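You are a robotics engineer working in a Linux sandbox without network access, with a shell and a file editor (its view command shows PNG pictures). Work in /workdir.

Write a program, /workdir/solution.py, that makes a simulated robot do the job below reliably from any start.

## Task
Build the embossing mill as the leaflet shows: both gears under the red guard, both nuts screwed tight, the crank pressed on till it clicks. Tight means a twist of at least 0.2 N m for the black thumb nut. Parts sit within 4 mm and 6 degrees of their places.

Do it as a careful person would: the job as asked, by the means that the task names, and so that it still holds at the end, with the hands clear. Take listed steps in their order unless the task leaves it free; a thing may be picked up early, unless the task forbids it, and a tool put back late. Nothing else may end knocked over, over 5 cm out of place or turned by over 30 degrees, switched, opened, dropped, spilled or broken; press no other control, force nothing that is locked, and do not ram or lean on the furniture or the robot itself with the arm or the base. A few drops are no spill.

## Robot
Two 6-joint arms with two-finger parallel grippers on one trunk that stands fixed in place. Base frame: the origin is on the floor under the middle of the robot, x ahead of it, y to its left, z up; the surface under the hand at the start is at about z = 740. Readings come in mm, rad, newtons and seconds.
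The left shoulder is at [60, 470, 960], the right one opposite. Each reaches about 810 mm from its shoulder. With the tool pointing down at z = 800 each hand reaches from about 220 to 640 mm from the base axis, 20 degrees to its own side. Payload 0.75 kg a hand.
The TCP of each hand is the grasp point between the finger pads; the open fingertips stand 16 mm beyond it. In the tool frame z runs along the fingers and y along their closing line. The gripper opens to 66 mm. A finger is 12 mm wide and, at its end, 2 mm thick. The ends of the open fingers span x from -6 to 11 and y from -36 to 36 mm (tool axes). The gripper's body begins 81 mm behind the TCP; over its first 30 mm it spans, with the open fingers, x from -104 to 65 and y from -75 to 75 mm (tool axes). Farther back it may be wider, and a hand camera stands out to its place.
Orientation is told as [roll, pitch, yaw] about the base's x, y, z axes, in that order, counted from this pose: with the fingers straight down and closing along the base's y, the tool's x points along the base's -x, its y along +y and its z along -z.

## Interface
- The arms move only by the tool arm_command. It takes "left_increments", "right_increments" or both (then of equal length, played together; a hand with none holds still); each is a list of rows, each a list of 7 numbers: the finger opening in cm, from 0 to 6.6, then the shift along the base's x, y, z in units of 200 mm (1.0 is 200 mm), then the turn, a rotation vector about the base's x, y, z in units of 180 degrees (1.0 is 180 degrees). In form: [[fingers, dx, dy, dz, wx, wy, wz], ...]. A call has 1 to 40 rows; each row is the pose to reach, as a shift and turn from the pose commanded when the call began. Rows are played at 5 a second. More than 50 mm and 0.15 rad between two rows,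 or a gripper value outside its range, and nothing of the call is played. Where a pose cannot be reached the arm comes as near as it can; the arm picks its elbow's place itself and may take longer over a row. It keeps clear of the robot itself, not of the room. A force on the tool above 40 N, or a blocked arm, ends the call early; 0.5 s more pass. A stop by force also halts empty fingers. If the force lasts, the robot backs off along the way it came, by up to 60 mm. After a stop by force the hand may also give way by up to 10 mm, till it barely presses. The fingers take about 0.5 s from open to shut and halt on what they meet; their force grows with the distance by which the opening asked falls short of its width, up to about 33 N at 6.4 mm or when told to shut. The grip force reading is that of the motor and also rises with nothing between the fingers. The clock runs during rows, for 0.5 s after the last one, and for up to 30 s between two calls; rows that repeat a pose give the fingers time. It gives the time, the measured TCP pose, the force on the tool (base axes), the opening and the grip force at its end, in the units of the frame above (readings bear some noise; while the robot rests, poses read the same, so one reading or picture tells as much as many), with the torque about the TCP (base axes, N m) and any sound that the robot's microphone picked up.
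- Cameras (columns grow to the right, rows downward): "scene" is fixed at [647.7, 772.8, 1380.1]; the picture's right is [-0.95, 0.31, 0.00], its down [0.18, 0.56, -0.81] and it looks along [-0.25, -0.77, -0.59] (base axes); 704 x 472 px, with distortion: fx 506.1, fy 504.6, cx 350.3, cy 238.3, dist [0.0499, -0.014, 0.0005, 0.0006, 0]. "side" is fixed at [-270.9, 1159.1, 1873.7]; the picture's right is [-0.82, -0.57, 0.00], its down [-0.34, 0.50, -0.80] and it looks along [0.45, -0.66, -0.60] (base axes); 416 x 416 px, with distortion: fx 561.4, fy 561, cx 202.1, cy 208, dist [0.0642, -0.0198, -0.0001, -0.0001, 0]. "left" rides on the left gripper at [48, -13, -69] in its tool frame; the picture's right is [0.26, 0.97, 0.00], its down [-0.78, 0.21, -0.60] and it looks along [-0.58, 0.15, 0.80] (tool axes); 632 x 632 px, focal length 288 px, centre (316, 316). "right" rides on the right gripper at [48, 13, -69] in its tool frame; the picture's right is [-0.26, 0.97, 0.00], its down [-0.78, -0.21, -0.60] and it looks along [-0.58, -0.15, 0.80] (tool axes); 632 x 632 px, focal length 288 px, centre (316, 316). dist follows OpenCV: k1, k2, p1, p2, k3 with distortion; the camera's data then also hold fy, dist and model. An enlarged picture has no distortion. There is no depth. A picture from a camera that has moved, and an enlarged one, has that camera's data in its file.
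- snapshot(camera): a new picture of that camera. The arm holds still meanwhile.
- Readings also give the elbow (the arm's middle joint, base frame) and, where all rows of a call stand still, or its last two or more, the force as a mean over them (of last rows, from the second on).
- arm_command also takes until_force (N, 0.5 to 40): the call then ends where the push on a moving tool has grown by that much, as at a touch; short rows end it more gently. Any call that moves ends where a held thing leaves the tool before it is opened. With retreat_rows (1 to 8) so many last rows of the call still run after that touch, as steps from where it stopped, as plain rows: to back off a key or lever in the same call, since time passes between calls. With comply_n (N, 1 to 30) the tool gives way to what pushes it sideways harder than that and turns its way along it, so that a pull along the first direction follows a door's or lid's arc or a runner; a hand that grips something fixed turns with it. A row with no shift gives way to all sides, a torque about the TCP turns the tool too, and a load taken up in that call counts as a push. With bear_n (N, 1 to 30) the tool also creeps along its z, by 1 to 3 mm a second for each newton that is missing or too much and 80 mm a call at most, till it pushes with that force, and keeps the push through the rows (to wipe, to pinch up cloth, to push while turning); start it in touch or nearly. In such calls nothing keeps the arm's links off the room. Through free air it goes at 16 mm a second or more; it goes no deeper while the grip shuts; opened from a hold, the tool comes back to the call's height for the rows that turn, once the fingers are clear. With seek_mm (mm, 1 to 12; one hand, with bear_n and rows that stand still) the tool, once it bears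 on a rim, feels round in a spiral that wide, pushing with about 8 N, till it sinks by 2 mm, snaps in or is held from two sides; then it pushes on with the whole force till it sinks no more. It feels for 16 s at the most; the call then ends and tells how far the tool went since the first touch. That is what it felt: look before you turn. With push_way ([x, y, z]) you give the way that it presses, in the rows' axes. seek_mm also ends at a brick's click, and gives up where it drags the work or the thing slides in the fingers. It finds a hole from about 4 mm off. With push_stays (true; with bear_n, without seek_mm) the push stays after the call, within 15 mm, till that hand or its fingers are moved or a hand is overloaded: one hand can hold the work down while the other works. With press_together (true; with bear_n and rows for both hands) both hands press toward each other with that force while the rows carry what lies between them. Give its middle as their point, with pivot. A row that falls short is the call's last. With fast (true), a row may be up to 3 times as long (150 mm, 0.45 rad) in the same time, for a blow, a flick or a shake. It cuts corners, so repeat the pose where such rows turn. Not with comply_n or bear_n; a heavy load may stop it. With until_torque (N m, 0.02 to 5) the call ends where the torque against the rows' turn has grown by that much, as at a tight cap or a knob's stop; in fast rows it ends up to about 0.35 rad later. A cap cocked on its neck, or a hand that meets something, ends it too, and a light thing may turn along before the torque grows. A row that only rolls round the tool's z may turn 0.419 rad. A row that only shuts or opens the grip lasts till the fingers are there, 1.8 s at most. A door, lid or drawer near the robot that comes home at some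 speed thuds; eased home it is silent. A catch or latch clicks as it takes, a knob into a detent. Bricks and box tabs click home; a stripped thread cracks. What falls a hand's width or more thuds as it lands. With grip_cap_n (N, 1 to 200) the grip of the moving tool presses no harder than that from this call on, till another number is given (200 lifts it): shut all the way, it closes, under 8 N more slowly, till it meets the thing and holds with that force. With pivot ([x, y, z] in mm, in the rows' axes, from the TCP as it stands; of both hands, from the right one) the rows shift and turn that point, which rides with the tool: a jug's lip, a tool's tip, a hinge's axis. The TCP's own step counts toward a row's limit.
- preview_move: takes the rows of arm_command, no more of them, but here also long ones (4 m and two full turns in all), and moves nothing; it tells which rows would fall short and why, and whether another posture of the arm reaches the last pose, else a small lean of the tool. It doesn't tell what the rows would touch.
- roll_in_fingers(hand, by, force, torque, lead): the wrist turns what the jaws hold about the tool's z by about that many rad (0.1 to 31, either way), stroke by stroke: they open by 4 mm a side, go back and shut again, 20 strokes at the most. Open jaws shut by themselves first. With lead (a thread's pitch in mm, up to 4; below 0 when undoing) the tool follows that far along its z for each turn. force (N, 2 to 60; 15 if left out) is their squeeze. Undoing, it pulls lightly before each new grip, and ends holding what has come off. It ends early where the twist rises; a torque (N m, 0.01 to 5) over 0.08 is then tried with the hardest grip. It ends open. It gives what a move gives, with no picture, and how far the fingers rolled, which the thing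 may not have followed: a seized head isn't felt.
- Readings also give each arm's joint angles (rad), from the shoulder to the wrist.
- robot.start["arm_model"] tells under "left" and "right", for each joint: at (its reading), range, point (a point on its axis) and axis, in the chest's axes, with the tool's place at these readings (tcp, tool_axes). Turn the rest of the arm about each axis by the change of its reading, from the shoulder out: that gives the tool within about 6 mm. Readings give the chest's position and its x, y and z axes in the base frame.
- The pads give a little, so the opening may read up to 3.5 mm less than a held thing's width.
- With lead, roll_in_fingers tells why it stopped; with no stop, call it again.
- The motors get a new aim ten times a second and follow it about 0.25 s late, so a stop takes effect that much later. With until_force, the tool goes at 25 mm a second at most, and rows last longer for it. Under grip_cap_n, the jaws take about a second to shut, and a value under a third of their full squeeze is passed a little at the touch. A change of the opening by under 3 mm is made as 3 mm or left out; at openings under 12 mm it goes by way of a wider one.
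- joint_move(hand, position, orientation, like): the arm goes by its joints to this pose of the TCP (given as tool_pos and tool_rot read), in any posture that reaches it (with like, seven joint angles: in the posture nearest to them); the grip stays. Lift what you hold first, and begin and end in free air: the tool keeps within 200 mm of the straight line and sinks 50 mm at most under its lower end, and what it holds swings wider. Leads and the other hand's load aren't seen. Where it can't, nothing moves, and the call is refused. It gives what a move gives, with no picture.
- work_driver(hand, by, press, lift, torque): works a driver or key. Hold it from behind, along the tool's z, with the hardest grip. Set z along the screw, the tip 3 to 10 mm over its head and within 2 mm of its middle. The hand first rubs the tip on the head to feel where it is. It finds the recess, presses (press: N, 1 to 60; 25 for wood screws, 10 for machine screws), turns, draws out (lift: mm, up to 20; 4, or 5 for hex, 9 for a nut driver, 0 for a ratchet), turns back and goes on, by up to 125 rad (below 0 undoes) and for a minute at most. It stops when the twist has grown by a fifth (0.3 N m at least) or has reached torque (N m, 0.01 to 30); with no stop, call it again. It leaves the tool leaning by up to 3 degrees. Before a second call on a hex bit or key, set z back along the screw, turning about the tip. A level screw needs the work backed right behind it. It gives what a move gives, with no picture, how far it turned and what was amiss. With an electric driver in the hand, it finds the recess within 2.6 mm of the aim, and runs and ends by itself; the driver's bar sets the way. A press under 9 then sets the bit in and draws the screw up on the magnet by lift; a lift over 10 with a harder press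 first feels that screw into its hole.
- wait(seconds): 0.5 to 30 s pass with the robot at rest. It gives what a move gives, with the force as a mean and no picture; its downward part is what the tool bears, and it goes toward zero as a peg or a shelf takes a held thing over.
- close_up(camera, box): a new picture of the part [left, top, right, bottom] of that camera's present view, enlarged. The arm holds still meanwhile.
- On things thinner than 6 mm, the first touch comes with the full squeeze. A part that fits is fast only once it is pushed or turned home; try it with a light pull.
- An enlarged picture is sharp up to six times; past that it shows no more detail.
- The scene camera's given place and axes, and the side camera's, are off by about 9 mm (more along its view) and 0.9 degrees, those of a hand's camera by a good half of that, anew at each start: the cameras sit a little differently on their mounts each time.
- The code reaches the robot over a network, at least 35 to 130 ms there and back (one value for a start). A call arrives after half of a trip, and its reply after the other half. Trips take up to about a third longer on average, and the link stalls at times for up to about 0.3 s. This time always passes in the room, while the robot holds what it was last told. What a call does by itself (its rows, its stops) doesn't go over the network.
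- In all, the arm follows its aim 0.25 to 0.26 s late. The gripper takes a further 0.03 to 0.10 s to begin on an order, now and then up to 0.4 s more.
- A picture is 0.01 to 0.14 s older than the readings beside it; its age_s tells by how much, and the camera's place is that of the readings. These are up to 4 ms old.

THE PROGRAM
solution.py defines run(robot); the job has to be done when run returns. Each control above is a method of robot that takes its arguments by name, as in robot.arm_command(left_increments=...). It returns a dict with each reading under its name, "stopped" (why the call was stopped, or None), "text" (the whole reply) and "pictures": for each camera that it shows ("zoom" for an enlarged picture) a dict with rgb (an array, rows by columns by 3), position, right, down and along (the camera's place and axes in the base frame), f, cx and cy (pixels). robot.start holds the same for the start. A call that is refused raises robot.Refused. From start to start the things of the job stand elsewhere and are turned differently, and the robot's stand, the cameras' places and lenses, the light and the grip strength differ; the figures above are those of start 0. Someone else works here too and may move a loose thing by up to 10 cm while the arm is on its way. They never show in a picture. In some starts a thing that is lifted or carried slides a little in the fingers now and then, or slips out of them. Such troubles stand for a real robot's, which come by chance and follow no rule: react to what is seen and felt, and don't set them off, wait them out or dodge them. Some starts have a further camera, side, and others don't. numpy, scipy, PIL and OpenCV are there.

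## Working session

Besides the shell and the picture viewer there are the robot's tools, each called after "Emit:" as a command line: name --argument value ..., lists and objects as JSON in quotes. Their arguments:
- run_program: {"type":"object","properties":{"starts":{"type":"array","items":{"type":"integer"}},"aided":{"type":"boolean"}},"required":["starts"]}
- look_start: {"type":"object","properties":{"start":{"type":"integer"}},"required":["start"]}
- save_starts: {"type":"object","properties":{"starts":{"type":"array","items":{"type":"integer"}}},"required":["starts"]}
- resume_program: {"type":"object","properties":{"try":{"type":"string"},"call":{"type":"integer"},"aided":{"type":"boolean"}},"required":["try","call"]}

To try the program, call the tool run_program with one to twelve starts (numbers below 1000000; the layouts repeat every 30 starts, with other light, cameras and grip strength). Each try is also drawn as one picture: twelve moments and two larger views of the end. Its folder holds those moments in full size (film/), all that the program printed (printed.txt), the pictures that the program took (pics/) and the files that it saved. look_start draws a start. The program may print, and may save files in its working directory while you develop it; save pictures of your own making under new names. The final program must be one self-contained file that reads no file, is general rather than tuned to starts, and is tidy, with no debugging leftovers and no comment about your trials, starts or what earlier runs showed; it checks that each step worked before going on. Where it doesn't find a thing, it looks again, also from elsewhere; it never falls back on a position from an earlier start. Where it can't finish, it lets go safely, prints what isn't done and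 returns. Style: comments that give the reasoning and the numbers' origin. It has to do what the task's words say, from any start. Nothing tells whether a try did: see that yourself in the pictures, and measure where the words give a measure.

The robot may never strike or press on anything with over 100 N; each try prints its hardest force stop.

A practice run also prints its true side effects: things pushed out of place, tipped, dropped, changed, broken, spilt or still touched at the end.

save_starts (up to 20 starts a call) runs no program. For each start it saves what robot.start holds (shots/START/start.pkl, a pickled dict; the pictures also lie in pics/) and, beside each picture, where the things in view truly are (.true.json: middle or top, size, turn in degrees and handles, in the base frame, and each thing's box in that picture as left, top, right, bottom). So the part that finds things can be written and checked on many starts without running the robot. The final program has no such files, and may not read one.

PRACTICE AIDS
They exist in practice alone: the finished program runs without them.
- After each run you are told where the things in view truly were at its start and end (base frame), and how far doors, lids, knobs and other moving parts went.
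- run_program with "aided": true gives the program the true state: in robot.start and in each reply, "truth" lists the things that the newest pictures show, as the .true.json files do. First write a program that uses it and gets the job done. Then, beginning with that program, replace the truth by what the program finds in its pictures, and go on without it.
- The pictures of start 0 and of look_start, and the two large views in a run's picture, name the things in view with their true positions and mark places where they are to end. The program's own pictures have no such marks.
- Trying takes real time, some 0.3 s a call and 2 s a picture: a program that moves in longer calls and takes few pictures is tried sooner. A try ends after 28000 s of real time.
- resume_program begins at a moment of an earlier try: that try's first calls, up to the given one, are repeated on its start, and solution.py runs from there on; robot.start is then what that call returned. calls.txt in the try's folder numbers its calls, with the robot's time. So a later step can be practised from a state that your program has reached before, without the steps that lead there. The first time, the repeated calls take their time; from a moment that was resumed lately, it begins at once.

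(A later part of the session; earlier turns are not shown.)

```bash
cd /workdir; cat src/f_calibration.py src/g_kinds.py src/h_room.py
```

```text
# ----------------------------------------------------------------------------------------
# Looking through a hand camera, and learning from what it shows where the hands truly are.
# ----------------------------------------------------------------------------------------

class View(Picture):
    """A hand camera's picture, with the joint readings and the opening when it was taken."""

    def __init__(self, arm, data):
        super().__init__(data['rgb'], data['f'], data['cx'], data['cy'])
        self.arm, self.gap = arm, arm.gap
        self.q = arm.inverse(camera_pose(data) @ inv(arm.told_mount))
        self.q[5] = arm.q[5] + wrap(self.q[5] - arm.q[5])

    def camera(self, errors=None):
        return self.arm.tool(self.q, errors) @ self.arm.mount

    def fingers(self):
        """The fingers as things that hide others."""
        back = inv(self.arm.mount)
        return [(FINGERS[side], back @ pose((0, side * self.gap / 2, 0)), 1.0) for side in (1, -1)]


def whole_view(arm):
    return View(arm, arm.robot.snapshot(camera=arm.name)['pictures'][arm.name])


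def close_view(arm, points, margin_mm):
    """An enlarged picture of these points of the room and `margin_mm` round them."""
    wide = arm.robot.start['pictures'][arm.name]
    size = wide['rgb'].shape[0]
    P = apply(inv(arm.tool() @ arm.mount), points)
    depth = np.maximum(P[:, 2:], 30.0)
    uv = (P[:, :2] / depth * wide['f'] + size / 2).clip(0, size)
    low, high = uv.min(0), uv.max(0)
    half = np.clip((high - low).max() / 2 + margin_mm * wide['f'] / depth.mean(), size / 12, size / 2 - 1)
    centre = ((low + high) / 2).clip(half, size - half)
    box = [int(round(v)) for v in (*(centre - half), *(centre + half))]
    return View(arm, arm.robot.close_up(camera=arm.name, box=box)['pictures']['zoom'])


def find_mount(arm, view):
    """Finds where the camera sits on the hand from the edges of the open fingers."""
    told = inv(arm.told_mount)
    guesses = [shifted(told, (x, y, z)) for z in range(-18, 19, 3) for x in (-8, 0, 8) for y in (-8, 0, 8)]
    fits = [fit_edges(FINGER_EDGES, T, view, told, spread(6, 0.6), reach_mm=2)
            for _, T in search(FINGER_EDGES, guesses, view, 5, keep=4)]
    best = max(fits, key=lambda fit: fit.score)
    arm.mount = inv(best.T)
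    return best.score


class Calibration:
    """A Kalman filter over both arms' reading errors and the base's place on the table.

    Every picture of the base tells the camera's pose relative to it, so the base serves as the
    calibration target; its being flat on the table fixes the height and the lean.
    """

    def __init__(self, arms):
        self.arms = arms
        self.place = np.zeros(3)        # the base's x, y and heading
        self.cov = np.diag(np.r_[READING_ERRORS, READING_ERRORS, 100, 100, 1] ** 2)

    def base(self, place=None):
        x, y, heading = self.place if place is None else place
        return pose((x, y, TABLE_Z), rot_z(heading))

    def loosen(self, mm, deg):
        """The base may have been moved by about this much."""
        self.cov[22:, 22:] += np.diag(np.array([mm, mm, deg * DEG]) ** 2)

    def expect(self, view):
        """Where the base should show, how that depends on the state, and the encoders' noise."""
        arm = view.arm
        own = np.r_[np.arange(11) + 11 * self.arms.index(arm), 22, 23, 24]

        def seen(x):
            return inv(view.camera(x[:11])) @ self.base(x[11:])

        x = np.r_[arm.errors, self.place]
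        T = seen(x)
        H = np.zeros((6, 25))
        H[:, own] = np.array([change(T, seen(x + step)) for step in 1e-5 * np.eye(14)]).T / 1e-5
        joints = H[:, own[:6]]
        return T, H, joints @ joints.T * ENCODER_NOISE ** 2 + spread(0.15, 0.04)

    def learn(self, view, fit):
        """Takes in a fit of the base. Gives how surprising it was (about 6 is normal)."""
        start = np.r_[self.arms[0].errors, self.arms[1].errors, self.place]
        x, surprise = start, None
        for _ in range(3):
            T, H, noise = self.expect(view)
            miss = change(T, fit.T) + H @ (x - start)
            weight = np.linalg.inv(H @ self.cov @ H.T + noise + np.linalg.inv(fit.info + 1e-9 * np.eye(6)))
            gain = self.cov @ H.T @ weight
            x, surprise = start + gain @ miss, float(miss @ weight @ miss)
            self.arms[0].errors, self.arms[1].errors, self.place = x[:11], x[11:22], x[22:]
        self.cov = self.cov - gain @ H @ self.cov
        # The links also bend a little with the posture, so old pictures must count for less.
        joints = np.arange(6) + 11 * self.arms.index(view.arm)
        self.cov[joints, joints] += 0.0005 ** 2
        self.cov = (self.cov + self.cov.T) / 2
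        return surprise

    def fit_base(self, view, blockers, doubt=0.0):
        """The best fit of the base near where the filter expects it, or `doubt` mm farther."""
        T, H, noise = self.expect(view)
        cov = H @ self.cov @ H.T + noise + spread(doubt / 2, doubt / 6)
        shape = SHAPES['base']
        mm, turn = np.sqrt(np.trace(cov[:3, :3])), np.sqrt(T[:3, 2] @ cov[3:, 3:] @ T[:3, 2])
        guesses = [T]
        if mm > 2.5 or turn > 1.5 * DEG:
            n = int(min(2.5 * turn, np.pi) / (4 * DEG))
            guesses = [nudge(T, np.r_[unit(T[:3, 3]) * z, T[:3, 2] * a * 4 * DEG])
                       for a in range(-n, n + 1) for z in ((-10, 0, 10) if mm > 8 else (0,))]
            guesses = [G for _, G in search(shape, guesses, view, min(3 * mm, 60), blockers)] or [T]
        loose = 4 * cov + spread(1.0, 0.5)
        fits = [fit_edges(shape, G, view, T, loose, blockers, reach_mm=np.clip(mm, 2, 5)) for G in guesses]
        best = max(fits, key=lambda fit: fit.score)
        return best if best.score > 0.55 or doubt else self.fit_base(view, blockers, 12.0)
# ----------------------------------------------------------------------------------------
# How each kind of part can be gripped, how it can lie, and where it belongs.
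# ----------------------------------------------------------------------------------------

X, Y = np.eye(3)[:2]
FINGER_SKIN = {side: shape.skin for side, shape in FINGERS.items()}
PALM_SKIN = PALM.skin[np.unique(np.floor(PALM.skin / 11), axis=0, return_index=True)[1]]
# The room that each point of the hand is to keep: none at the tips, 6 mm from the palm on.
HAND_SLACK = (0.06 * (TIP_Z - np.vstack([FINGER_SKIN[1], FINGER_SKIN[-1], PALM_SKIN])[:, 2]) - 1).clip(0, 6)


def hand_points(gap):
    return np.vstack([FINGER_SKIN[1] + Y * gap / 2, FINGER_SKIN[-1] - Y * gap / 2, PALM_SKIN])


def pinches(line, point, width, depth, cost=0.0, low=False, tip_x=TIP_X, sides=32):
    """Grips that close along `line` on `point`, the tips `depth` beyond it, from every side.

    On a `low` part, slanting grips go less deep, for a corner of the tips then hangs lower.
    """
    first = unit(np.cross(line, Y if abs(line[1]) < 1e-6 else X if abs(line[0]) < 1e-6 else UP))
    grips = []
    for k in range(sides):
        along = rot_exp(line * 2 * np.pi * k / sides) @ first
        tips = point + along * (depth - 5 * low * abs(np.sin(4 * np.pi * k / sides)))
        for y in (line, -line):
            R = np.c_[np.cross(y, along), y, along]
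            grips.append((pose(tips - R @ (tip_x, 0, TIP_Z), R), width, cost))
    return grips


def across(axis, point, width, depth, lean, count):
    """Grips across a round body, leaning along its axis by `lean` degrees at the most."""
    lines = [rot_exp(axis * np.pi * k / count) @ Y for k in range(count)]
    return [grip for line in lines for grip in pinches(line, point, width, depth)
            if abs(grip[0][:3, 2] @ axis) <= np.sin(lean * DEG)]


def spins(axis, count):
    return [rot_exp(axis * 2 * np.pi * k / count) for k in range(count)]


def leaning(axis, side, degrees):
    """The way down in the frame of a part that has toppled about `axis`."""
    return rot_exp(axis * side * degrees * DEG) @ -UP


class Kind:
    """grips: tool poses in the part's frame; turns: those that leave it looking the same;
    rests: the ways down in which it can lie; stands: those in which it can be put down."""

    def __init__(self, name, weight, grips, turns, rests, stands):
        self.name, self.shape, self.weight = name, SHAPES[name], weight
        self.turns, self.rests, self.stands = turns, rests, stands
        self.leans = (0, 18, 36) if self.shape.radius < 30 else (0, 12)
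        # The score of a fit that can be trusted; shiny round parts show their edges less well.
        self.clear = 0.43 if name in ('steel', 'brass', 'crank') else 0.55
        grips = [(G, width, cost) for G, width, cost in grips
                 if self.shape.distance(apply(G, hand_points(width + 4))).min() > 0.8]
        self.grips = np.array([G for G, _, _ in grips])
        self.widths = np.array([width for _, width, _ in grips])
        self.costs = np.array([cost for _, _, cost in grips])

    def apart(self, A, B):
        """How far any corner moves from one pose to the other, turns that don't show left out."""
        corners = apply(A, self.shape.corners)
        return min(np.linalg.norm(apply(B @ pose(R=R), self.shape.corners) - corners, axis=1).max() for R in self.turns)

    def resting(self, down, heading=0.0, at=(0, 0, 0)):
        """Its pose when it lies on a level face at `at`, with the middle over that point."""
        other = X if abs(down[0]) < 0.7 else Y
        x = unit(other - down * (other @ down))
        R = rot_z(heading) @ np.array([x, np.cross(x, down), -down])
        offset = -R @ self.shape.middle
        offset[2] = (self.shape.corners @ down).max()
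        return pose(offset + at, R)


def bearing(name, weight, heights, turns, rests):
    """Held by the flanges' faces for fitting; across their edges only to be turned over."""
    grips = [g for z in heights for g in pinches(X, UP * z, 20.8, 1.0, low=name == 'bronze')]
    grips += [g for z in heights[:1] for g in pinches(Y, UP * z, 30.0, 5.0, 0.5, low=True)]
    return Kind(name, weight, grips, turns, rests, rests)


def roller(name, weight, balance):
    return Kind(name, weight, across(X, X * balance, 30.0, 7.0, 35, 12), spins(X, 24), [-UP], [])


def guard():
    grips = [g for z, cost in ((88, 0.0), (78, 0.3)) for g in pinches(Y, np.array([-2.0, 0, z]), 50.0, 3.0, cost)]
    grips += pinches(Y, np.array([0.0, 0, 52]), 50.0, 3.0, 0.3)
    grips += [g for y in (-19, 19) for z in (60, 80) for g in pinches(X, np.array([0.0, y, z]), 18.8, 3.0, 0.5)]
    return Kind('guard', 0.4, grips, [np.eye(3)], [-UP, -X, X, Y, UP], [-UP, -X, X])


def feed_table():
    grips = [g for y, cost in ((0, 0.0), (-10, 0.1), (10, 0.1), (-16, 0.3), (16, 0.3))
             for g in pinches(X, np.array([0, y, 56.4]), 58.0, 4.5, cost)]
    grips += [g for x in (0, -12, 12) for g in pinches(Y, np.array([x, 0, 56.4]), 44.0, 4.5, 0.1)]
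    grips += pinches(Y, UP * 35, 13.5, 3.0, 0.2) + pinches(X, UP * 35, 23.3, 3.0, 0.2)
    # Toppled, it lies on an edge of its top and the end of its stem.
    return Kind('table', 1.0, grips, spins(UP, 2), [-UP, leaning(X, 1, 73.9), leaning(Y, 1, 71.8), UP], [-UP])


def nut():
    """Its axis is kept on the tool's, so that the wrist can turn it."""
    grips = [g for k in range(6) for g in pinches(rot_z(k * np.pi / 6) @ Y, UP * 0, 25.6, 2.5, low=True)]
    return Kind('nut', 0.2, grips, spins(UP, 12), [-UP, UP, X], [-UP, X])


KINDS = {kind.name: kind for kind in (
    Kind('base', 0.0, [g for x in (-POST_X, POST_X) for g in pinches(Y, np.array([x, 0, 42]), 47.8, 0.0)]
         + [g for x in (-POST_X, POST_X) for y in (-15, 15) for g in pinches(X, np.array([x, y, 30]), 13.4, 0.0, 0.3)],
         [np.eye(3)], [-UP], []),
    bearing('bronze', 0.5, (-3.0,), spins(UP, 2), [-UP, X, Y, UP]),
    bearing('spacer', 0.2, (5.5, -5.5), spins(UP, 2) + [rot_x(np.pi), rot_y(np.pi)], [-UP, X, Y]),
    bearing('white', 0.1, (2.0,), spins(UP, 2), [-UP, X, Y, UP]),
    roller('steel', 4.0, -6.0),
    roller('brass', 4.0, -4.0),
    Kind('plate', 1.0, [g for x in (0, -15, 15, -28, 28) for g in pinches(Y, X * x, 50.0, 4.0, (x / 30) ** 2)],
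         spins(UP, 2), [-UP], [-UP]),
    nut(), guard(), feed_table(),
    Kind('crank', 0.6, across(X, X * 7.0, 20.0, 6.0, 35, 12), spins(X, 24), [Y, -Y], [Y, -Y]),
)}


class Seat:
    """A part's place in the mill. It goes in against `way`, and can first touch `rise` out.

    It is let go `early` where the fingers would otherwise meet the roller below. A part with a
    `foot` (half its size along x and y) stands in a socket, and is brought in from outside.
    """

    def __init__(self, kind, position, rise, way=UP, early=0.0, foot=None):
        self.kind, self.T = KINDS[kind], pose(position)
        self.rise, self.way, self.early, self.foot = rise, way, early, foot
        self.outward = unit(np.multiply(position, (1, 1, 0))) * (foot is not None)
        self.outset = way * (rise + 25) + 30 * self.outward
        self.thing = None


def leaflet():
    """The leaflet's steps 2 to 11. The heights are the slot's floor plus the bearings below."""
    ends = (POST_X, -POST_X)
    steel, brass = SLOT_FLOOR + 14, SLOT_FLOOR + 45
    plate = POST_TOP + 8
    return ([Seat('bronze', (x, 0, steel - 7), POST_TOP - SLOT_FLOOR) for x in ends]
            + [Seat('steel', (0, 0, steel), POST_TOP - steel + 6)]
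            + [Seat('spacer', (x, 0, steel + 15.5), POST_TOP - steel) for x in ends]
            + [Seat('brass', (0, 0, brass), POST_TOP - brass + 6)]
            + [Seat('white', (x, 0, brass + 9), POST_TOP - brass, early=7.0) for x in ends]
            + [Seat('plate', (0, 0, POST_TOP + 4), STUD_TOP - POST_TOP)]
            + [Seat('nut', (x, np.sign(x) * STUD_Y, plate + 7), STUD_TOP - plate) for x in ends]
            + [Seat('guard', (-66.35, 0, SOCKET_FLOOR), DECK_Z - SOCKET_FLOOR, foot=(9.4, 25.0))]
            + [Seat('table', (0, y, SOCKET_FLOOR), DECK_Z - SOCKET_FLOOR, foot=(11.6, 6.75))
               for y in (49.95, -49.95)]
            + [Seat('crank', (61, 0, brass), 12.0, way=X)])
# ----------------------------------------------------------------------------------------
# The room: where things are, and how the hands keep clear of them.
# ----------------------------------------------------------------------------------------

STAND_X, STAND_Z = 175.0, 845.0     # the robot's own stand juts out over the table this far
BACK_X, SIDE_Y = 820.0, 640.0       # beyond these stand the leaflet's top, walls and shelves
MAT_Z, HOLDER_Z = TABLE_Z + 8, TABLE_Z + 22
FAR = 20.0                          # clearances above this are all the same to us


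class Thing:
    """A part or a fixture; `cov` is how well its pose is known."""

    def __init__(self, shape, T, kind=None, cov=None):
        self.shape, self.T, self.kind, self.cov = shape, T, kind, cov
        self.fitted = None          # its pose in the mill's frame, once it is in the mill

    def centre(self):
        return apply(self.T, self.shape.middle)

    def corners(self):
        return apply(self.T, self.shape.corners)


def furniture_clearance(P):
    x, y, z = P[..., 0], P[..., 1], P[..., 2]
    return np.minimum(np.minimum(z - TABLE_Z, np.maximum(x - STAND_X, z - STAND_Z)),
                      np.minimum(BACK_X - x, np.maximum(SIDE_Y - abs(y), z - 1000)))


def clearance(points, slack, things):
    """The least room between these points (less each one's slack) and the things or furniture."""
    least = min((furniture_clearance(points) - slack).min(), FAR)
    low, high = points.min(0) - FAR, points.max(0) + FAR
    for thing in things:
        centre, shape = thing.centre(), thing.shape
        if norm(centre - centre.clip(low, high)) < shape.radius:
            P = apply(inv(thing.T), points)
            near = (np.maximum(shape.low - P, P - shape.high).max(1) < least + slack)
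            if near.any():
                least = min(least, (shape.distance(P[near]) - slack[near]).min())
    return float(least)


def hand_clearance(T, gap, things):
    return clearance(apply(T, hand_points(gap)), HAND_SLACK, things)


def arm_clearance(arm, q, things):
    """Of the hand, the forearm (35 mm thick each way) and what the hand holds."""
    T = arm.tool(q)
    elbow, wrist = arm.frames(q)[2][2:4]
    points = [apply(T, hand_points(arm.gap)), np.linspace(elbow, wrist, 12)]
    if arm.held:
        points.append(apply(T @ arm.hold, arm.held.shape.skin))
    slack = np.r_[HAND_SLACK, [35.0] * 12, np.zeros(len(points[-1]) if arm.held else 0)]
    return clearance(np.vstack(points), slack, [thing for thing in things if thing is not arm.held])


def raised(q, angle):
    """The shoulder lifts the hand, and the wrist keeps it level as far as its range goes."""
    return q + np.array([0, -angle, 0, 0, min(angle * np.cos(q[3]), max(2.05 - q[4], 0)), 0])


def route(arm, goal, things):
    """Joint readings to go through on the way to `goal`: the lowest way that keeps clear."""
    ends = [arm_clearance(arm, q, things) for q in (arm.q, goal)]
    ways = []
    for first, last in ((0, 0), (0.1, 0.1), (0.2, 0.2), (0.35, 0.35), (0.5, 0.5)):
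        top = max(arm.tool(raised(q, a))[2, 3] for q, a in ((arm.q, first), (goal, last)))
        # Both ends go up to the same height, about 450 mm for each radian of the shoulder.
        stops = [raised(q, max(a, (top - arm.tool(q)[2, 3]) / 450 * (a > 0))) for q, a in ((arm.q, first), (goal, last))]
        stops = [arm.q, goal] if first == 0 else [arm.q, *stops, goal]
        short = 0.0
        for a, b in zip(stops, stops[1:]):
            for t in np.linspace(0, 1, int(4 * arm.row_size(a, b)) + 2)[1:]:
                q = a + (b - a) * t
                near = [end + 12 * arm.row_size(q, e) - 1 for end, e in zip(ends, (arm.q, goal))]
                short = max(short, min(FAR - 2, *near) - arm_clearance(arm, q, things))
        if short <= 0:
            return stops[1:]
        ways.append((short, stops[1:]))
    return min(ways, key=lambda way: way[0])[1]


CELL, CORNER, CELLS = 2.0, np.array([100.0, -650.0]), (400, 650)     # a grid over the table
GROUND_POINTS = np.insert(np.indices(CELLS).transpose(1, 2, 0) * CELL + CORNER, 2, MAT_Z, 2)


def ground_mask(groups):
    """The cells within the outline of any of these groups of points, seen from above."""
    mask = np.zeros(CELLS, np.uint8)
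    for points in groups:
        cells = ((points[:, 1::-1] - CORNER[::-1]) / CELL).round().astype(np.int32)
        cv2.fillConvexPoly(mask, cv2.convexHull(cells), 1)
    return mask > 0


def at_cells(grid, points):
    cells = ((points[..., :2] - CORNER) / CELL).round().astype(int).clip(0, np.array(CELLS) - 1)
    return grid[cells[..., 0], cells[..., 1]]


class Ground:
    """How far each point of the table is from the nearest of these things."""

    def __init__(self, things):
        free = ~ground_mask(thing.corners() for thing in things)
        self.distances = cv2.distanceTransform(free.astype(np.uint8), cv2.DIST_L2, 5) * CELL

    def room(self, points):
        return at_cells(self.distances, points)
```

```bash
cd /workdir; cat src/i_planning.py src/j_seeing.py src/j_topview.py src/k_dragging.py
```

```text
# ----------------------------------------------------------------------------------------
# Choosing grips. A part goes straight to its seat if one grip serves at both ends; if not, it
# is put down on the way, nearer or turned over, and gripped anew. Costs are in units of risk,
# weighed by judgement: one more grip counts 2.
# ----------------------------------------------------------------------------------------

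REGRIP = 2.0
BACK_OFF = 30.0         # the last stretch before a grip is straight along the fingers
HAND_HULL = np.vstack([FINGERS[side].corners + Y * side * 20 for side in (1, -1)] + [PALM.corners])


def strain(arm, T):
    """The cost of working with the tool at these poses; infinite where it cannot."""
    q = np.nan_to_num(arm.solve(T))
    tilt = np.arccos((-T[..., 2, 2]).clip(-1, 1))
    # Near full stretch the elbow (bent 1.15 rad at 540 mm, 0.45 at 600) hardly steers the hand.
    cost = 6 * (1.15 - q[..., 2]).clip(0, None) ** 2 + 1.2 * tilt ** 2 + 0.1 * q[..., 3] ** 2 + 0.01 * q[..., 5] ** 2
    fine = (((q > arm.low + 0.1) & (q < arm.high - 0.1)).all(-1) & (q[..., 2] > 0.42) & (q[..., 2] < 2.6)
            & (q[..., 4] > 0.25) & (abs(q[..., 3]) < 1.7) & (tilt < 58 * DEG))
    hull = HAND_HULL @ np.swapaxes(T[fine][:, :3, :3], 1, 2) + T[fine][:, None, :3, 3]
    fine[fine] = furniture_clearance(hull).min(1, initial=FAR) > 0
    return np.where(fine, cost, np.inf)


def lifted(T, d):
    T = T.copy()
    T[..., :3, 3] += d
    return T


def crowding(room):
    """The cost of passing things by so little; the hand's place is good to about 1.5 mm."""
    return np.inf if room < 0.5 else 0.12 * max(4.5 - room, 0) ** 2


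def best_opening(T, width, things):
    """(cost, opening) for coming in to a grip: wide is surer, unless it is crowded."""
    options = []
    for spare, cost in ((14, 0.0), (7, 0.4)):
        gap = min(width + spare, FULL_GAP)
        room = hand_clearance(T, gap, things)
        for back in (12, BACK_OFF) if room > 0.5 else ():
            room = min(room, hand_clearance(shifted(T, -back * T[:3, 2]), gap, things))
        options.append((cost + crowding(room), gap))
        if options[0][0] < 0.4:
            break
    return min(options)


def pick_costs(arm, kind, T, things):
    tools = T @ kind.grips
    costs = np.maximum(strain(arm, tools), strain(arm, lifted(tools, UP * 40))) + kind.costs
    costs[np.isinf(strain(arm, lifted(tools, -BACK_OFF * tools[:, :3, 2])))] = np.inf
    for g in np.flatnonzero(costs < np.inf):
        costs[g] += best_opening(tools[g], kind.widths[g], things)[0]
    return costs


def seat_costs(arm, seat, base, things):
    """For each grip the least cost of fitting the part, and the part's pose in the mill for it."""
    kind = seat.kind
    goals = np.array([seat.T @ pose(R=R) for R in kind.turns])
    out = base[:3, :3] @ seat.way
    tools = lifted((base @ goals)[:, None] @ kind.grips, out * seat.early)
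    costs = 1.5 * np.maximum(strain(arm, tools), strain(arm, lifted(tools, base[:3, :3] @ seat.outset - out * seat.early)))
    if kind.name == 'nut':
        costs[tools[..., 2, 2] > -0.999] = np.inf
    if seat.foot:
        # From outside, the camera sees down the part's side, and so where its foot is.
        sight = unit(apply_each(tools, arm.mount[:3, 3]) - (base @ seat.T)[:3, 3])
        costs += 3 * (0.35 - sight @ base[:3, :3] @ seat.outward).clip(0, None)
    known = {}
    for s, g in np.argwhere(costs < np.inf):
        key = tuple(tools[s, g].round(2).ravel())
        if key not in known:
            known[key] = crowding(hand_clearance(tools[s, g], kind.widths[g] + 5, things) + 1)
        costs[s, g] += known[key] + kind.costs[g]
    return costs.min(0), goals[costs.argmin(0)]


def free_spots(arms, things, radius):
    """Bare places on the table for a part: a few for each arm, and one that both can reach."""
    ground = Ground(things)
    grid = np.stack(np.meshgrid(np.arange(250, 560, 10.0), np.arange(-450, 451, 10.0)), -1).reshape(-1, 2)
    room = ground.room(grid)
    grid, room = grid[room > radius + 12], room[room > radius + 12]
    reach = [np.linalg.norm(grid - arm.shoulder[:2], axis=1) for arm in arms]
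    spots = []
    for miss, count in [(abs(r - 400) / 4, 4) for r in reach] + [(np.maximum(*reach), 1)]:
        merit = np.minimum(room, 110) - miss
        for _ in range(count if len(grid) else 0):
            spots.append(grid[merit.argmax()])
            merit = np.where(np.linalg.norm(grid - spots[-1], axis=1) < 70, -np.inf, merit)
    return spots


class Step:
    """Which arm takes the part by which grip, and the pose to bring it to."""

    def __init__(self, cost, arm, grip, goal, final):
        self.cost, self.arm, self.grip, self.goal, self.final = cost, arm, grip, goal, final


def plan(arms, thing, seat, base, things, keep_free=()):
    """The first step of the cheapest way to its seat (without one: to a free spot), or None."""
    kind, others = thing.kind, [other for other in things if other is not thing]
    picks = np.array([pick_costs(arm, kind, thing.T, others) for arm in arms])
    best = None
    if seat:
        ends, goals = map(np.array, zip(*[seat_costs(arm, seat, base, others) for arm in arms]))
        a, g = np.unravel_index((picks + ends).argmin(), picks.shape)
        best = Step(picks[a, g] + ends[a, g], arms[a], g, goals[a, g], True)
    places = [kind.resting(down, k * np.pi / 8, (*spot, TABLE_Z))
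              for spot in free_spots(arms, others + list(keep_free), kind.shape.radius)
              for down in kind.stands for k in range(16)]
    if places and not (best and best.cost < REGRIP + 0.5):
        tools = np.array(places)[:, None] @ kind.grips
        stages = np.array([np.maximum(strain(arm, tools), strain(arm, lifted(tools, UP * 40))) for arm in arms]) + kind.costs
        checked = np.zeros(stages.shape, bool)
        for _ in range(300):
            # Backward from the seat: the cost of all that is left once the part lies at each place.
            left, chains = ends if seat else np.zeros_like(picks), []
            for _ in range(3 if seat else 1):
                onward = stages + left[:, None]
                lying = onward.min((0, 2)) + REGRIP
                chains.append((onward, stages + lying[:, None]))
                left = chains[-1][1].min(1)
            totals = np.array([picks + down.min(1) for _, down in chains])
            k, a, g = np.unravel_index(totals.argmin(), totals.shape)
            if not totals[k, a, g] < (best.cost if best else np.inf):
                break
            step = Step(totals[k, a, g], arms[a], g, places[chains[k][1][a, :, g].argmin()], False)
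            used = []
            for onward, down in chains[k::-1]:
                p = down[a, :, g].argmin()
                used.append((a, p, g))
                a, g = np.unravel_index(onward[:, p].argmin(), picks.shape)
                used.append((a, p, g))
            # Room for the hand takes long to work out, so only the grips of this series get it.
            hoped = step.cost
            for a, p, g in {index for index in used if not checked[index]}:
                extra = best_opening(tools[p, g], kind.widths[g], others)[0]
                checked[a, p, g] = True
                stages[a, p, g] += extra
                step.cost += extra
            best = step if not best or step.cost < best.cost else best
            if best.cost < hoped + 0.4:
                break
    return best if best and best.cost < np.inf else None
# ----------------------------------------------------------------------------------------
# Finding a part's pose in the hand cameras' pictures.
# ----------------------------------------------------------------------------------------

GOOD_FIT = 0.42     # true fits score 0.6 to 0.9, false ones stay under 0.45
SCATTER = np.random.default_rng(0).standard_normal((30, 6))


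def screens(view, target, things):
    """The fingers and the other things that may hide some of `target`, in the camera's frame."""
    back = inv(view.camera())
    aim = apply(back, target.centre())
    found = view.fingers()
    for thing in things:
        at = apply(back, thing.centre())
        nearest = aim * np.clip(at @ aim / (aim @ aim), 0, 1)
        if thing is not target and norm(at - nearest) < thing.shape.radius + target.shape.radius:
            found.append((thing.shape, back @ thing.T, 0.3))
    return found


def refine(shape, T, cov, camera, view, blockers, slide=0.0, reach_mm=2.0):
    """Improves a pose and its covariance by one picture, taken from `camera` in the same frame.

    With `slide` the shape is also sought that many mm to the sides, turned as `cov` allows.
    Gives the fit, with its pose in that frame and the covariance as `cov`.
    """
    back = inv(camera)
    R = turned(back[:3, :3])
    prior, cov = back @ T, R @ cov @ R.T
    held = np.linalg.inv(cov)
    starts = [prior]
    if slide:
        guesses = [prior] + [nudge(prior, d) for d in SCATTER @ np.linalg.cholesky(cov).T]
        starts += [S for _, S in search(shape, guesses, view, slide, blockers, keep=4)]

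    def merit(fit):
        d = change(prior, fit.T)
        return fit.score - 0.002 * d @ held @ d

    fit = max((fit_edges(shape, S, view, prior, cov, blockers, reach_mm) for S in starts), key=merit)
    # Highlights and shadows make false edges close to the true ones, so a poor fit is shaken.
    for d in SCATTER[:12] @ np.linalg.cholesky(cov).T / 2:
        if slide and 0.25 < fit.score < 0.62:
            fit = max(fit, fit_edges(shape, nudge(fit.T, d), view, prior, cov, blockers, 1.2), key=merit)
    fit.T, fit.cov = camera @ fit.T, R.T @ np.linalg.inv(held + fit.info) @ R
    return fit


def lying_poses(kind, down, lean):
    """The part lying that way down at every heading that differs, and tipped by `lean` degrees
    to every side, as when it rests on a mat's edge."""
    same = sum(R @ down @ down > 0.99 for R in kind.turns)
    count = 1 if same > 2 else (24 if kind.shape.radius < 35 or lean else 48) // same
    sides = spins(UP, 4 + lean // 4) if lean else [np.eye(3)]
    return [pose(R=rot_exp(side[0] * lean * DEG)) @ kind.resting(down, 2 * np.pi * k / count / same)
            for k in range(count) for side in sides]


def find(kind, view, at, reach_mm, blockers):
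    """Seeks a part in each of its ways of lying, with its middle near the ray through `at`, a
    point of the face on which it lies. Gives (odds, pose, cov) for the few likeliest."""
    camera, shape = view.camera(), kind.shape
    ray, R = unit(at - camera[:3, 3]), turned(camera[:3, :3])
    found = []
    for (rank, down), lean in itertools.product(enumerate(kind.rests), kind.leans):
        guesses = []
        for T in lying_poses(kind, down, lean):
            middle = apply(T, shape.middle)
            height = middle[2] - apply(T, shape.corners)[:, 2].min()
            guesses.append(inv(camera) @ shifted(T, at + ray * height / ray[2] - middle))
        # Parts mostly lie level and the usual way up; a roller's cradle lifts it by 6 mm more.
        odds = (1.0 if rank == 0 else 0.9) * (0.85 if lean else 1.0)
        cov = spread((4, 4, 5), (7, 7, 7) if lean else (1.5, 1.5, 4))
        for _, S in search(shape, guesses, view, reach_mm, blockers, keep=3):
            fit = fit_edges(shape, S, view, S, R.T @ cov @ R, blockers, 2.5)
            after = R @ np.linalg.inv(R.T @ np.linalg.inv(cov) @ R + fit.info) @ R.T
            found.append((odds * evidence(shape, fit), odds, camera @ fit.T, after))
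    kept = []
    for merit, odds, T, cov in sorted(found, key=lambda result: -result[0]):
        if merit > 0 and all(kind.apart(T, other) > 2.5 for _, other, _ in kept):
            kept.append((odds, T, cov))
    return kept[:4]


def evidence(shape, fit):
    """About how many mm of edge a fit explains beyond what chance gives."""
    return max(fit.score - 0.35, 0) * fit.count * shape.step
# ----------------------------------------------------------------------------------------
# The table from above: a whole picture, laid flat on it, tells by colour where things stand.
# Colours are taken in logarithms and against the wood's own, which cancels light and camera.
# ----------------------------------------------------------------------------------------

WORK_AREA = (GROUND_POINTS[..., 0] > 205) & (GROUND_POINTS[..., 0] < BACK_X) & (abs(GROUND_POINTS[..., 1] + 30) < 560)


def morph(mask, operation, mm):
    size = int(mm / CELL) | 1
    return cv2.morphologyEx(mask.astype(np.uint8), operation, cv2.getStructuringElement(cv2.MORPH_ELLIPSE, (size, size))) > 0


def patches(mask, least_area):
    """The connected parts of a mask that have at least so many square mm."""
    count, labels, stats, _ = cv2.connectedComponentsWithStats(mask.astype(np.uint8))
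    return [labels == k for k in range(1, count) if stats[k, cv2.CC_STAT_AREA] * CELL ** 2 >= least_area]


def slab(patch, top):
    """The smallest box round a patch, from the table up to `top`."""
    (x, y), (length, width), degrees = cv2.minAreaRect(GROUND_POINTS[patch][:, :2].astype(np.float32))
    shape = Shape([box((-length / 2 - 1, length / 2 + 1), (-width / 2 - 1, width / 2 + 1), (0, top - TABLE_Z))], (), 20.0)
    return Thing(shape, pose((x, y, TABLE_Z), rot_z(degrees * DEG)))


class TopView:
    """`seen` marks the cells that the picture shows well, `masks` those of each colour."""

    def __init__(self, view):
        camera = view.camera()
        self.eye = camera[:3, 3]
        P = apply(inv(camera), GROUND_POINTS)
        uv = view.project(P)
        seen = WORK_AREA & view.holds(uv, 2) & (P[..., 2] > 0) & (unit(self.eye - GROUND_POINTS)[..., 2] > np.cos(55 * DEG))
        for shape, place, _ in view.fingers():
            back = inv(place)
            seen[seen] = ~shape.hides(apply(back, P[seen]), back[:3, 3], 2.0)
        image = cv2.GaussianBlur(view.rgb.astype(np.float32), (0, 0), 0.6)
        log = np.log(cv2.remap(image, uv.astype(np.float32), None, cv2.INTER_LINEAR) + 4)
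        warmth = log[..., 0] - log[..., 2]
        log -= np.median(log[seen & (warmth > np.percentile(warmth[seen], 80) - 0.12)], 0)
        bright, red, blue = log[..., 1], log[..., 0] - log[..., 1], log[..., 2] - log[..., 1]

        def around(values):
            return cv2.medianBlur((values * seen * 60 + 128).clip(0, 255).astype(np.uint8), 35) / 60 - 128 / 60

        # Measured (red, blue): wood (0, 0), mat (-0.25, 0.39), black, white and steel (-0.18, 0.34),
        # bronze (0.1, -0.35), brass (0, -0.2), the guard (0.85, 0.2), green paint (-0.53, 0.3).
        neutral = (blue > 0.2) & (red > -0.36) & (red < 0)
        grey = neutral & ((red > -0.205) | (bright < around(bright) - 0.33) | (bright > 0.17))
        # On a mat, glinting bronze is no yellower than wood, but it is smaller than the wooden holder.
        warm = seen & (blue < around(blue) - 0.3)
        for patch in patches(warm, 900):
            warm &= ~patch
        masks = {'red': red > 0.42, 'green': red < -0.35, 'gold': ((blue < -0.14) | warm) & (red < 0.42), 'grey': grey,
                 'dark': grey & (bright < -0.1), 'light': grey & (bright > 0.12), 'mat': neutral & ~grey,
                 'wood': (abs(red) < 0.1) & (abs(blue) < 0.14)}
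        self.seen = seen
        self.masks = {colour: morph(morph(mask & seen, cv2.MORPH_CLOSE, 6), cv2.MORPH_OPEN, 6) for colour, mask in masks.items()}
        self.bare = (self.masks['wood'] | self.masks['mat']) & ~self.masks['gold']

    def flatten(self, P):
        """Where points above the table show on it."""
        return self.eye + (P - self.eye) * (MAT_Z - self.eye[2]) / np.minimum(P[..., 2:] - self.eye[2], -20)

    def cover(self, things):
        """The cells that these things hide."""
        return ground_mask(self.flatten(apply(thing.T, solid.corners)) for thing in things for solid in thing.shape.solids)

    def leaflet(self):
        """The cells of the leaflet's sheet, by far the largest light patch beyond the parts."""
        sheets = patches(self.masks['grey'] & (GROUND_POINTS[..., 0] > 640), 5000)
        return ground_mask(GROUND_POINTS[sheet] for sheet in sheets)

    def base_middle(self):
        """The base is the one green patch of its size. None if there is none."""
        green = self.masks['green'] & ~self.leaflet()
        share = cv2.GaussianBlur(green.astype(np.float32), (0, 0), 50 / CELL)
        cell = np.unravel_index(share.argmax(), share.shape)
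        if share[cell] < 0.4:       # the top plate, with a quarter of the base's area, gives 0.28
            return None
        return GROUND_POINTS[cell] + (self.eye - GROUND_POINTS[cell]) * 20 / (self.eye[2] - MAT_Z)
# ----------------------------------------------------------------------------------------
# The base is too heavy to lift, and mostly stands beyond where a hand can work from straight
# above. So it is first slid to a place that both arms reach, with the crank's end to the right.
# Pulled by a post it swings round like a trailer, so pulls at the two ends also turn it.
# ----------------------------------------------------------------------------------------

WORKPLACE = np.array([290.0, 20.0, -90 * DEG])
FOOT_MIDDLE, FOOT_SPREAD = np.array([-8.0, 0.0]), 80.0      # of its friction, fitted to pulls
DRAG_N = 13.0
FOOTPRINT = rounded((-84, 64), (-72, 72), 8.3)
FOOTPRINT = np.vstack([FOOTPRINT[::2]] + [np.linspace(a, b, 8)[1:-1] for a, b in
                                          zip(FOOTPRINT[4::5], np.roll(FOOTPRINT, -5, 0)[::5])])


def flat_turn(points, heading):
    c, s = np.cos(heading), np.sin(heading)
    return np.stack([c * points[..., 0] - s * points[..., 1], s * points[..., 0] + c * points[..., 1]], -1)


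def dragged(place, pin, step):
    """The base's place (x, y, heading) after its point `pin` has been pulled by a short step."""
    lever = flat_turn(pin - FOOT_MIDDLE, place[..., 2])
    turn = (lever[..., 0] * step[..., 1] - lever[..., 1] * step[..., 0]) / (FOOT_SPREAD ** 2 + (lever ** 2).sum(-1))
    at = place[..., :2] + flat_turn(pin, place[..., 2]) + step
    heading = place[..., 2] + turn
    return np.concatenate([at - flat_turn(pin, heading), heading[..., None]], -1)


def misplacement(place):
    """In mm of pulling still to do: a radian of turning takes about 200."""
    return (np.linalg.norm(place[..., :2] - WORKPLACE[:2], axis=-1) + 200 * abs(wrap(place[..., 2] - WORKPLACE[2])))


def plan_pulls(place, arms, ground):
    """First pulls (pin, step, count of steps) of the best series, found by a beam search."""
    pins = np.repeat([(POST_X, 0.0), (-POST_X, 0.0)], 24, 0)
    steps = np.tile(circle(10.0, sides=24), (2, 1))
    shoulders = np.array([arm.shoulder[:2] for arm in arms])

    def room(places):
        return ground.room(places[..., None, :2] + flat_turn(FOOTPRINT, places[..., None, 2])).min(-1)

    def reach(places):
        at = places[..., :2] + flat_turn(pins, places[..., 2])
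        return np.linalg.norm(at[..., None, :] - shoulders, axis=-1)

    beam, paid, firsts, series = place[None], np.zeros(1), None, []
    for _ in range(7):
        places = np.repeat(beam[:, None], 48, 1)
        allowed, cost = reach(places) < 715, np.repeat(paid[:, None], 48, 1) + 12
        least = np.minimum(room(beam), 8)[:, None] - 1
        found = []
        for count in range(1, 23):
            places = dragged(places, pins, steps)
            spare, far = room(places), reach(places)
            allowed &= (far < 715) & ((spare >= least) & (places[..., 0] > 262))[..., None]
            cost = cost + 0.5 + 0.3 * (18 - spare).clip(0, None) + 0.03 * (far.min(-1) - 590).clip(0, None)
            parent, pull = np.nonzero(allowed.any(-1))
            first = pull * 100 + count if firsts is None else firsts[parent]
            found.append((places[parent, pull], cost[parent, pull], first))
        places, cost, first = (np.concatenate(column) for column in zip(*found))
        if not len(cost):
            break
        merit = cost + misplacement(places)
        order = np.argsort(merit)
        cells = np.c_[places[order, :2] / 25, wrap(places[order, 2]) / 0.2].round()
        order = order[np.sort(np.unique(cells, axis=0, return_index=True)[1])][:60]
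        beam, paid, firsts = places[order], cost[order], first[order]
        series += zip(paid + 2 * misplacement(beam), misplacement(beam), firsts)
    return [(left, pins[first // 100], steps[first // 100], first % 100) for _, left, first in sorted(series)]
```

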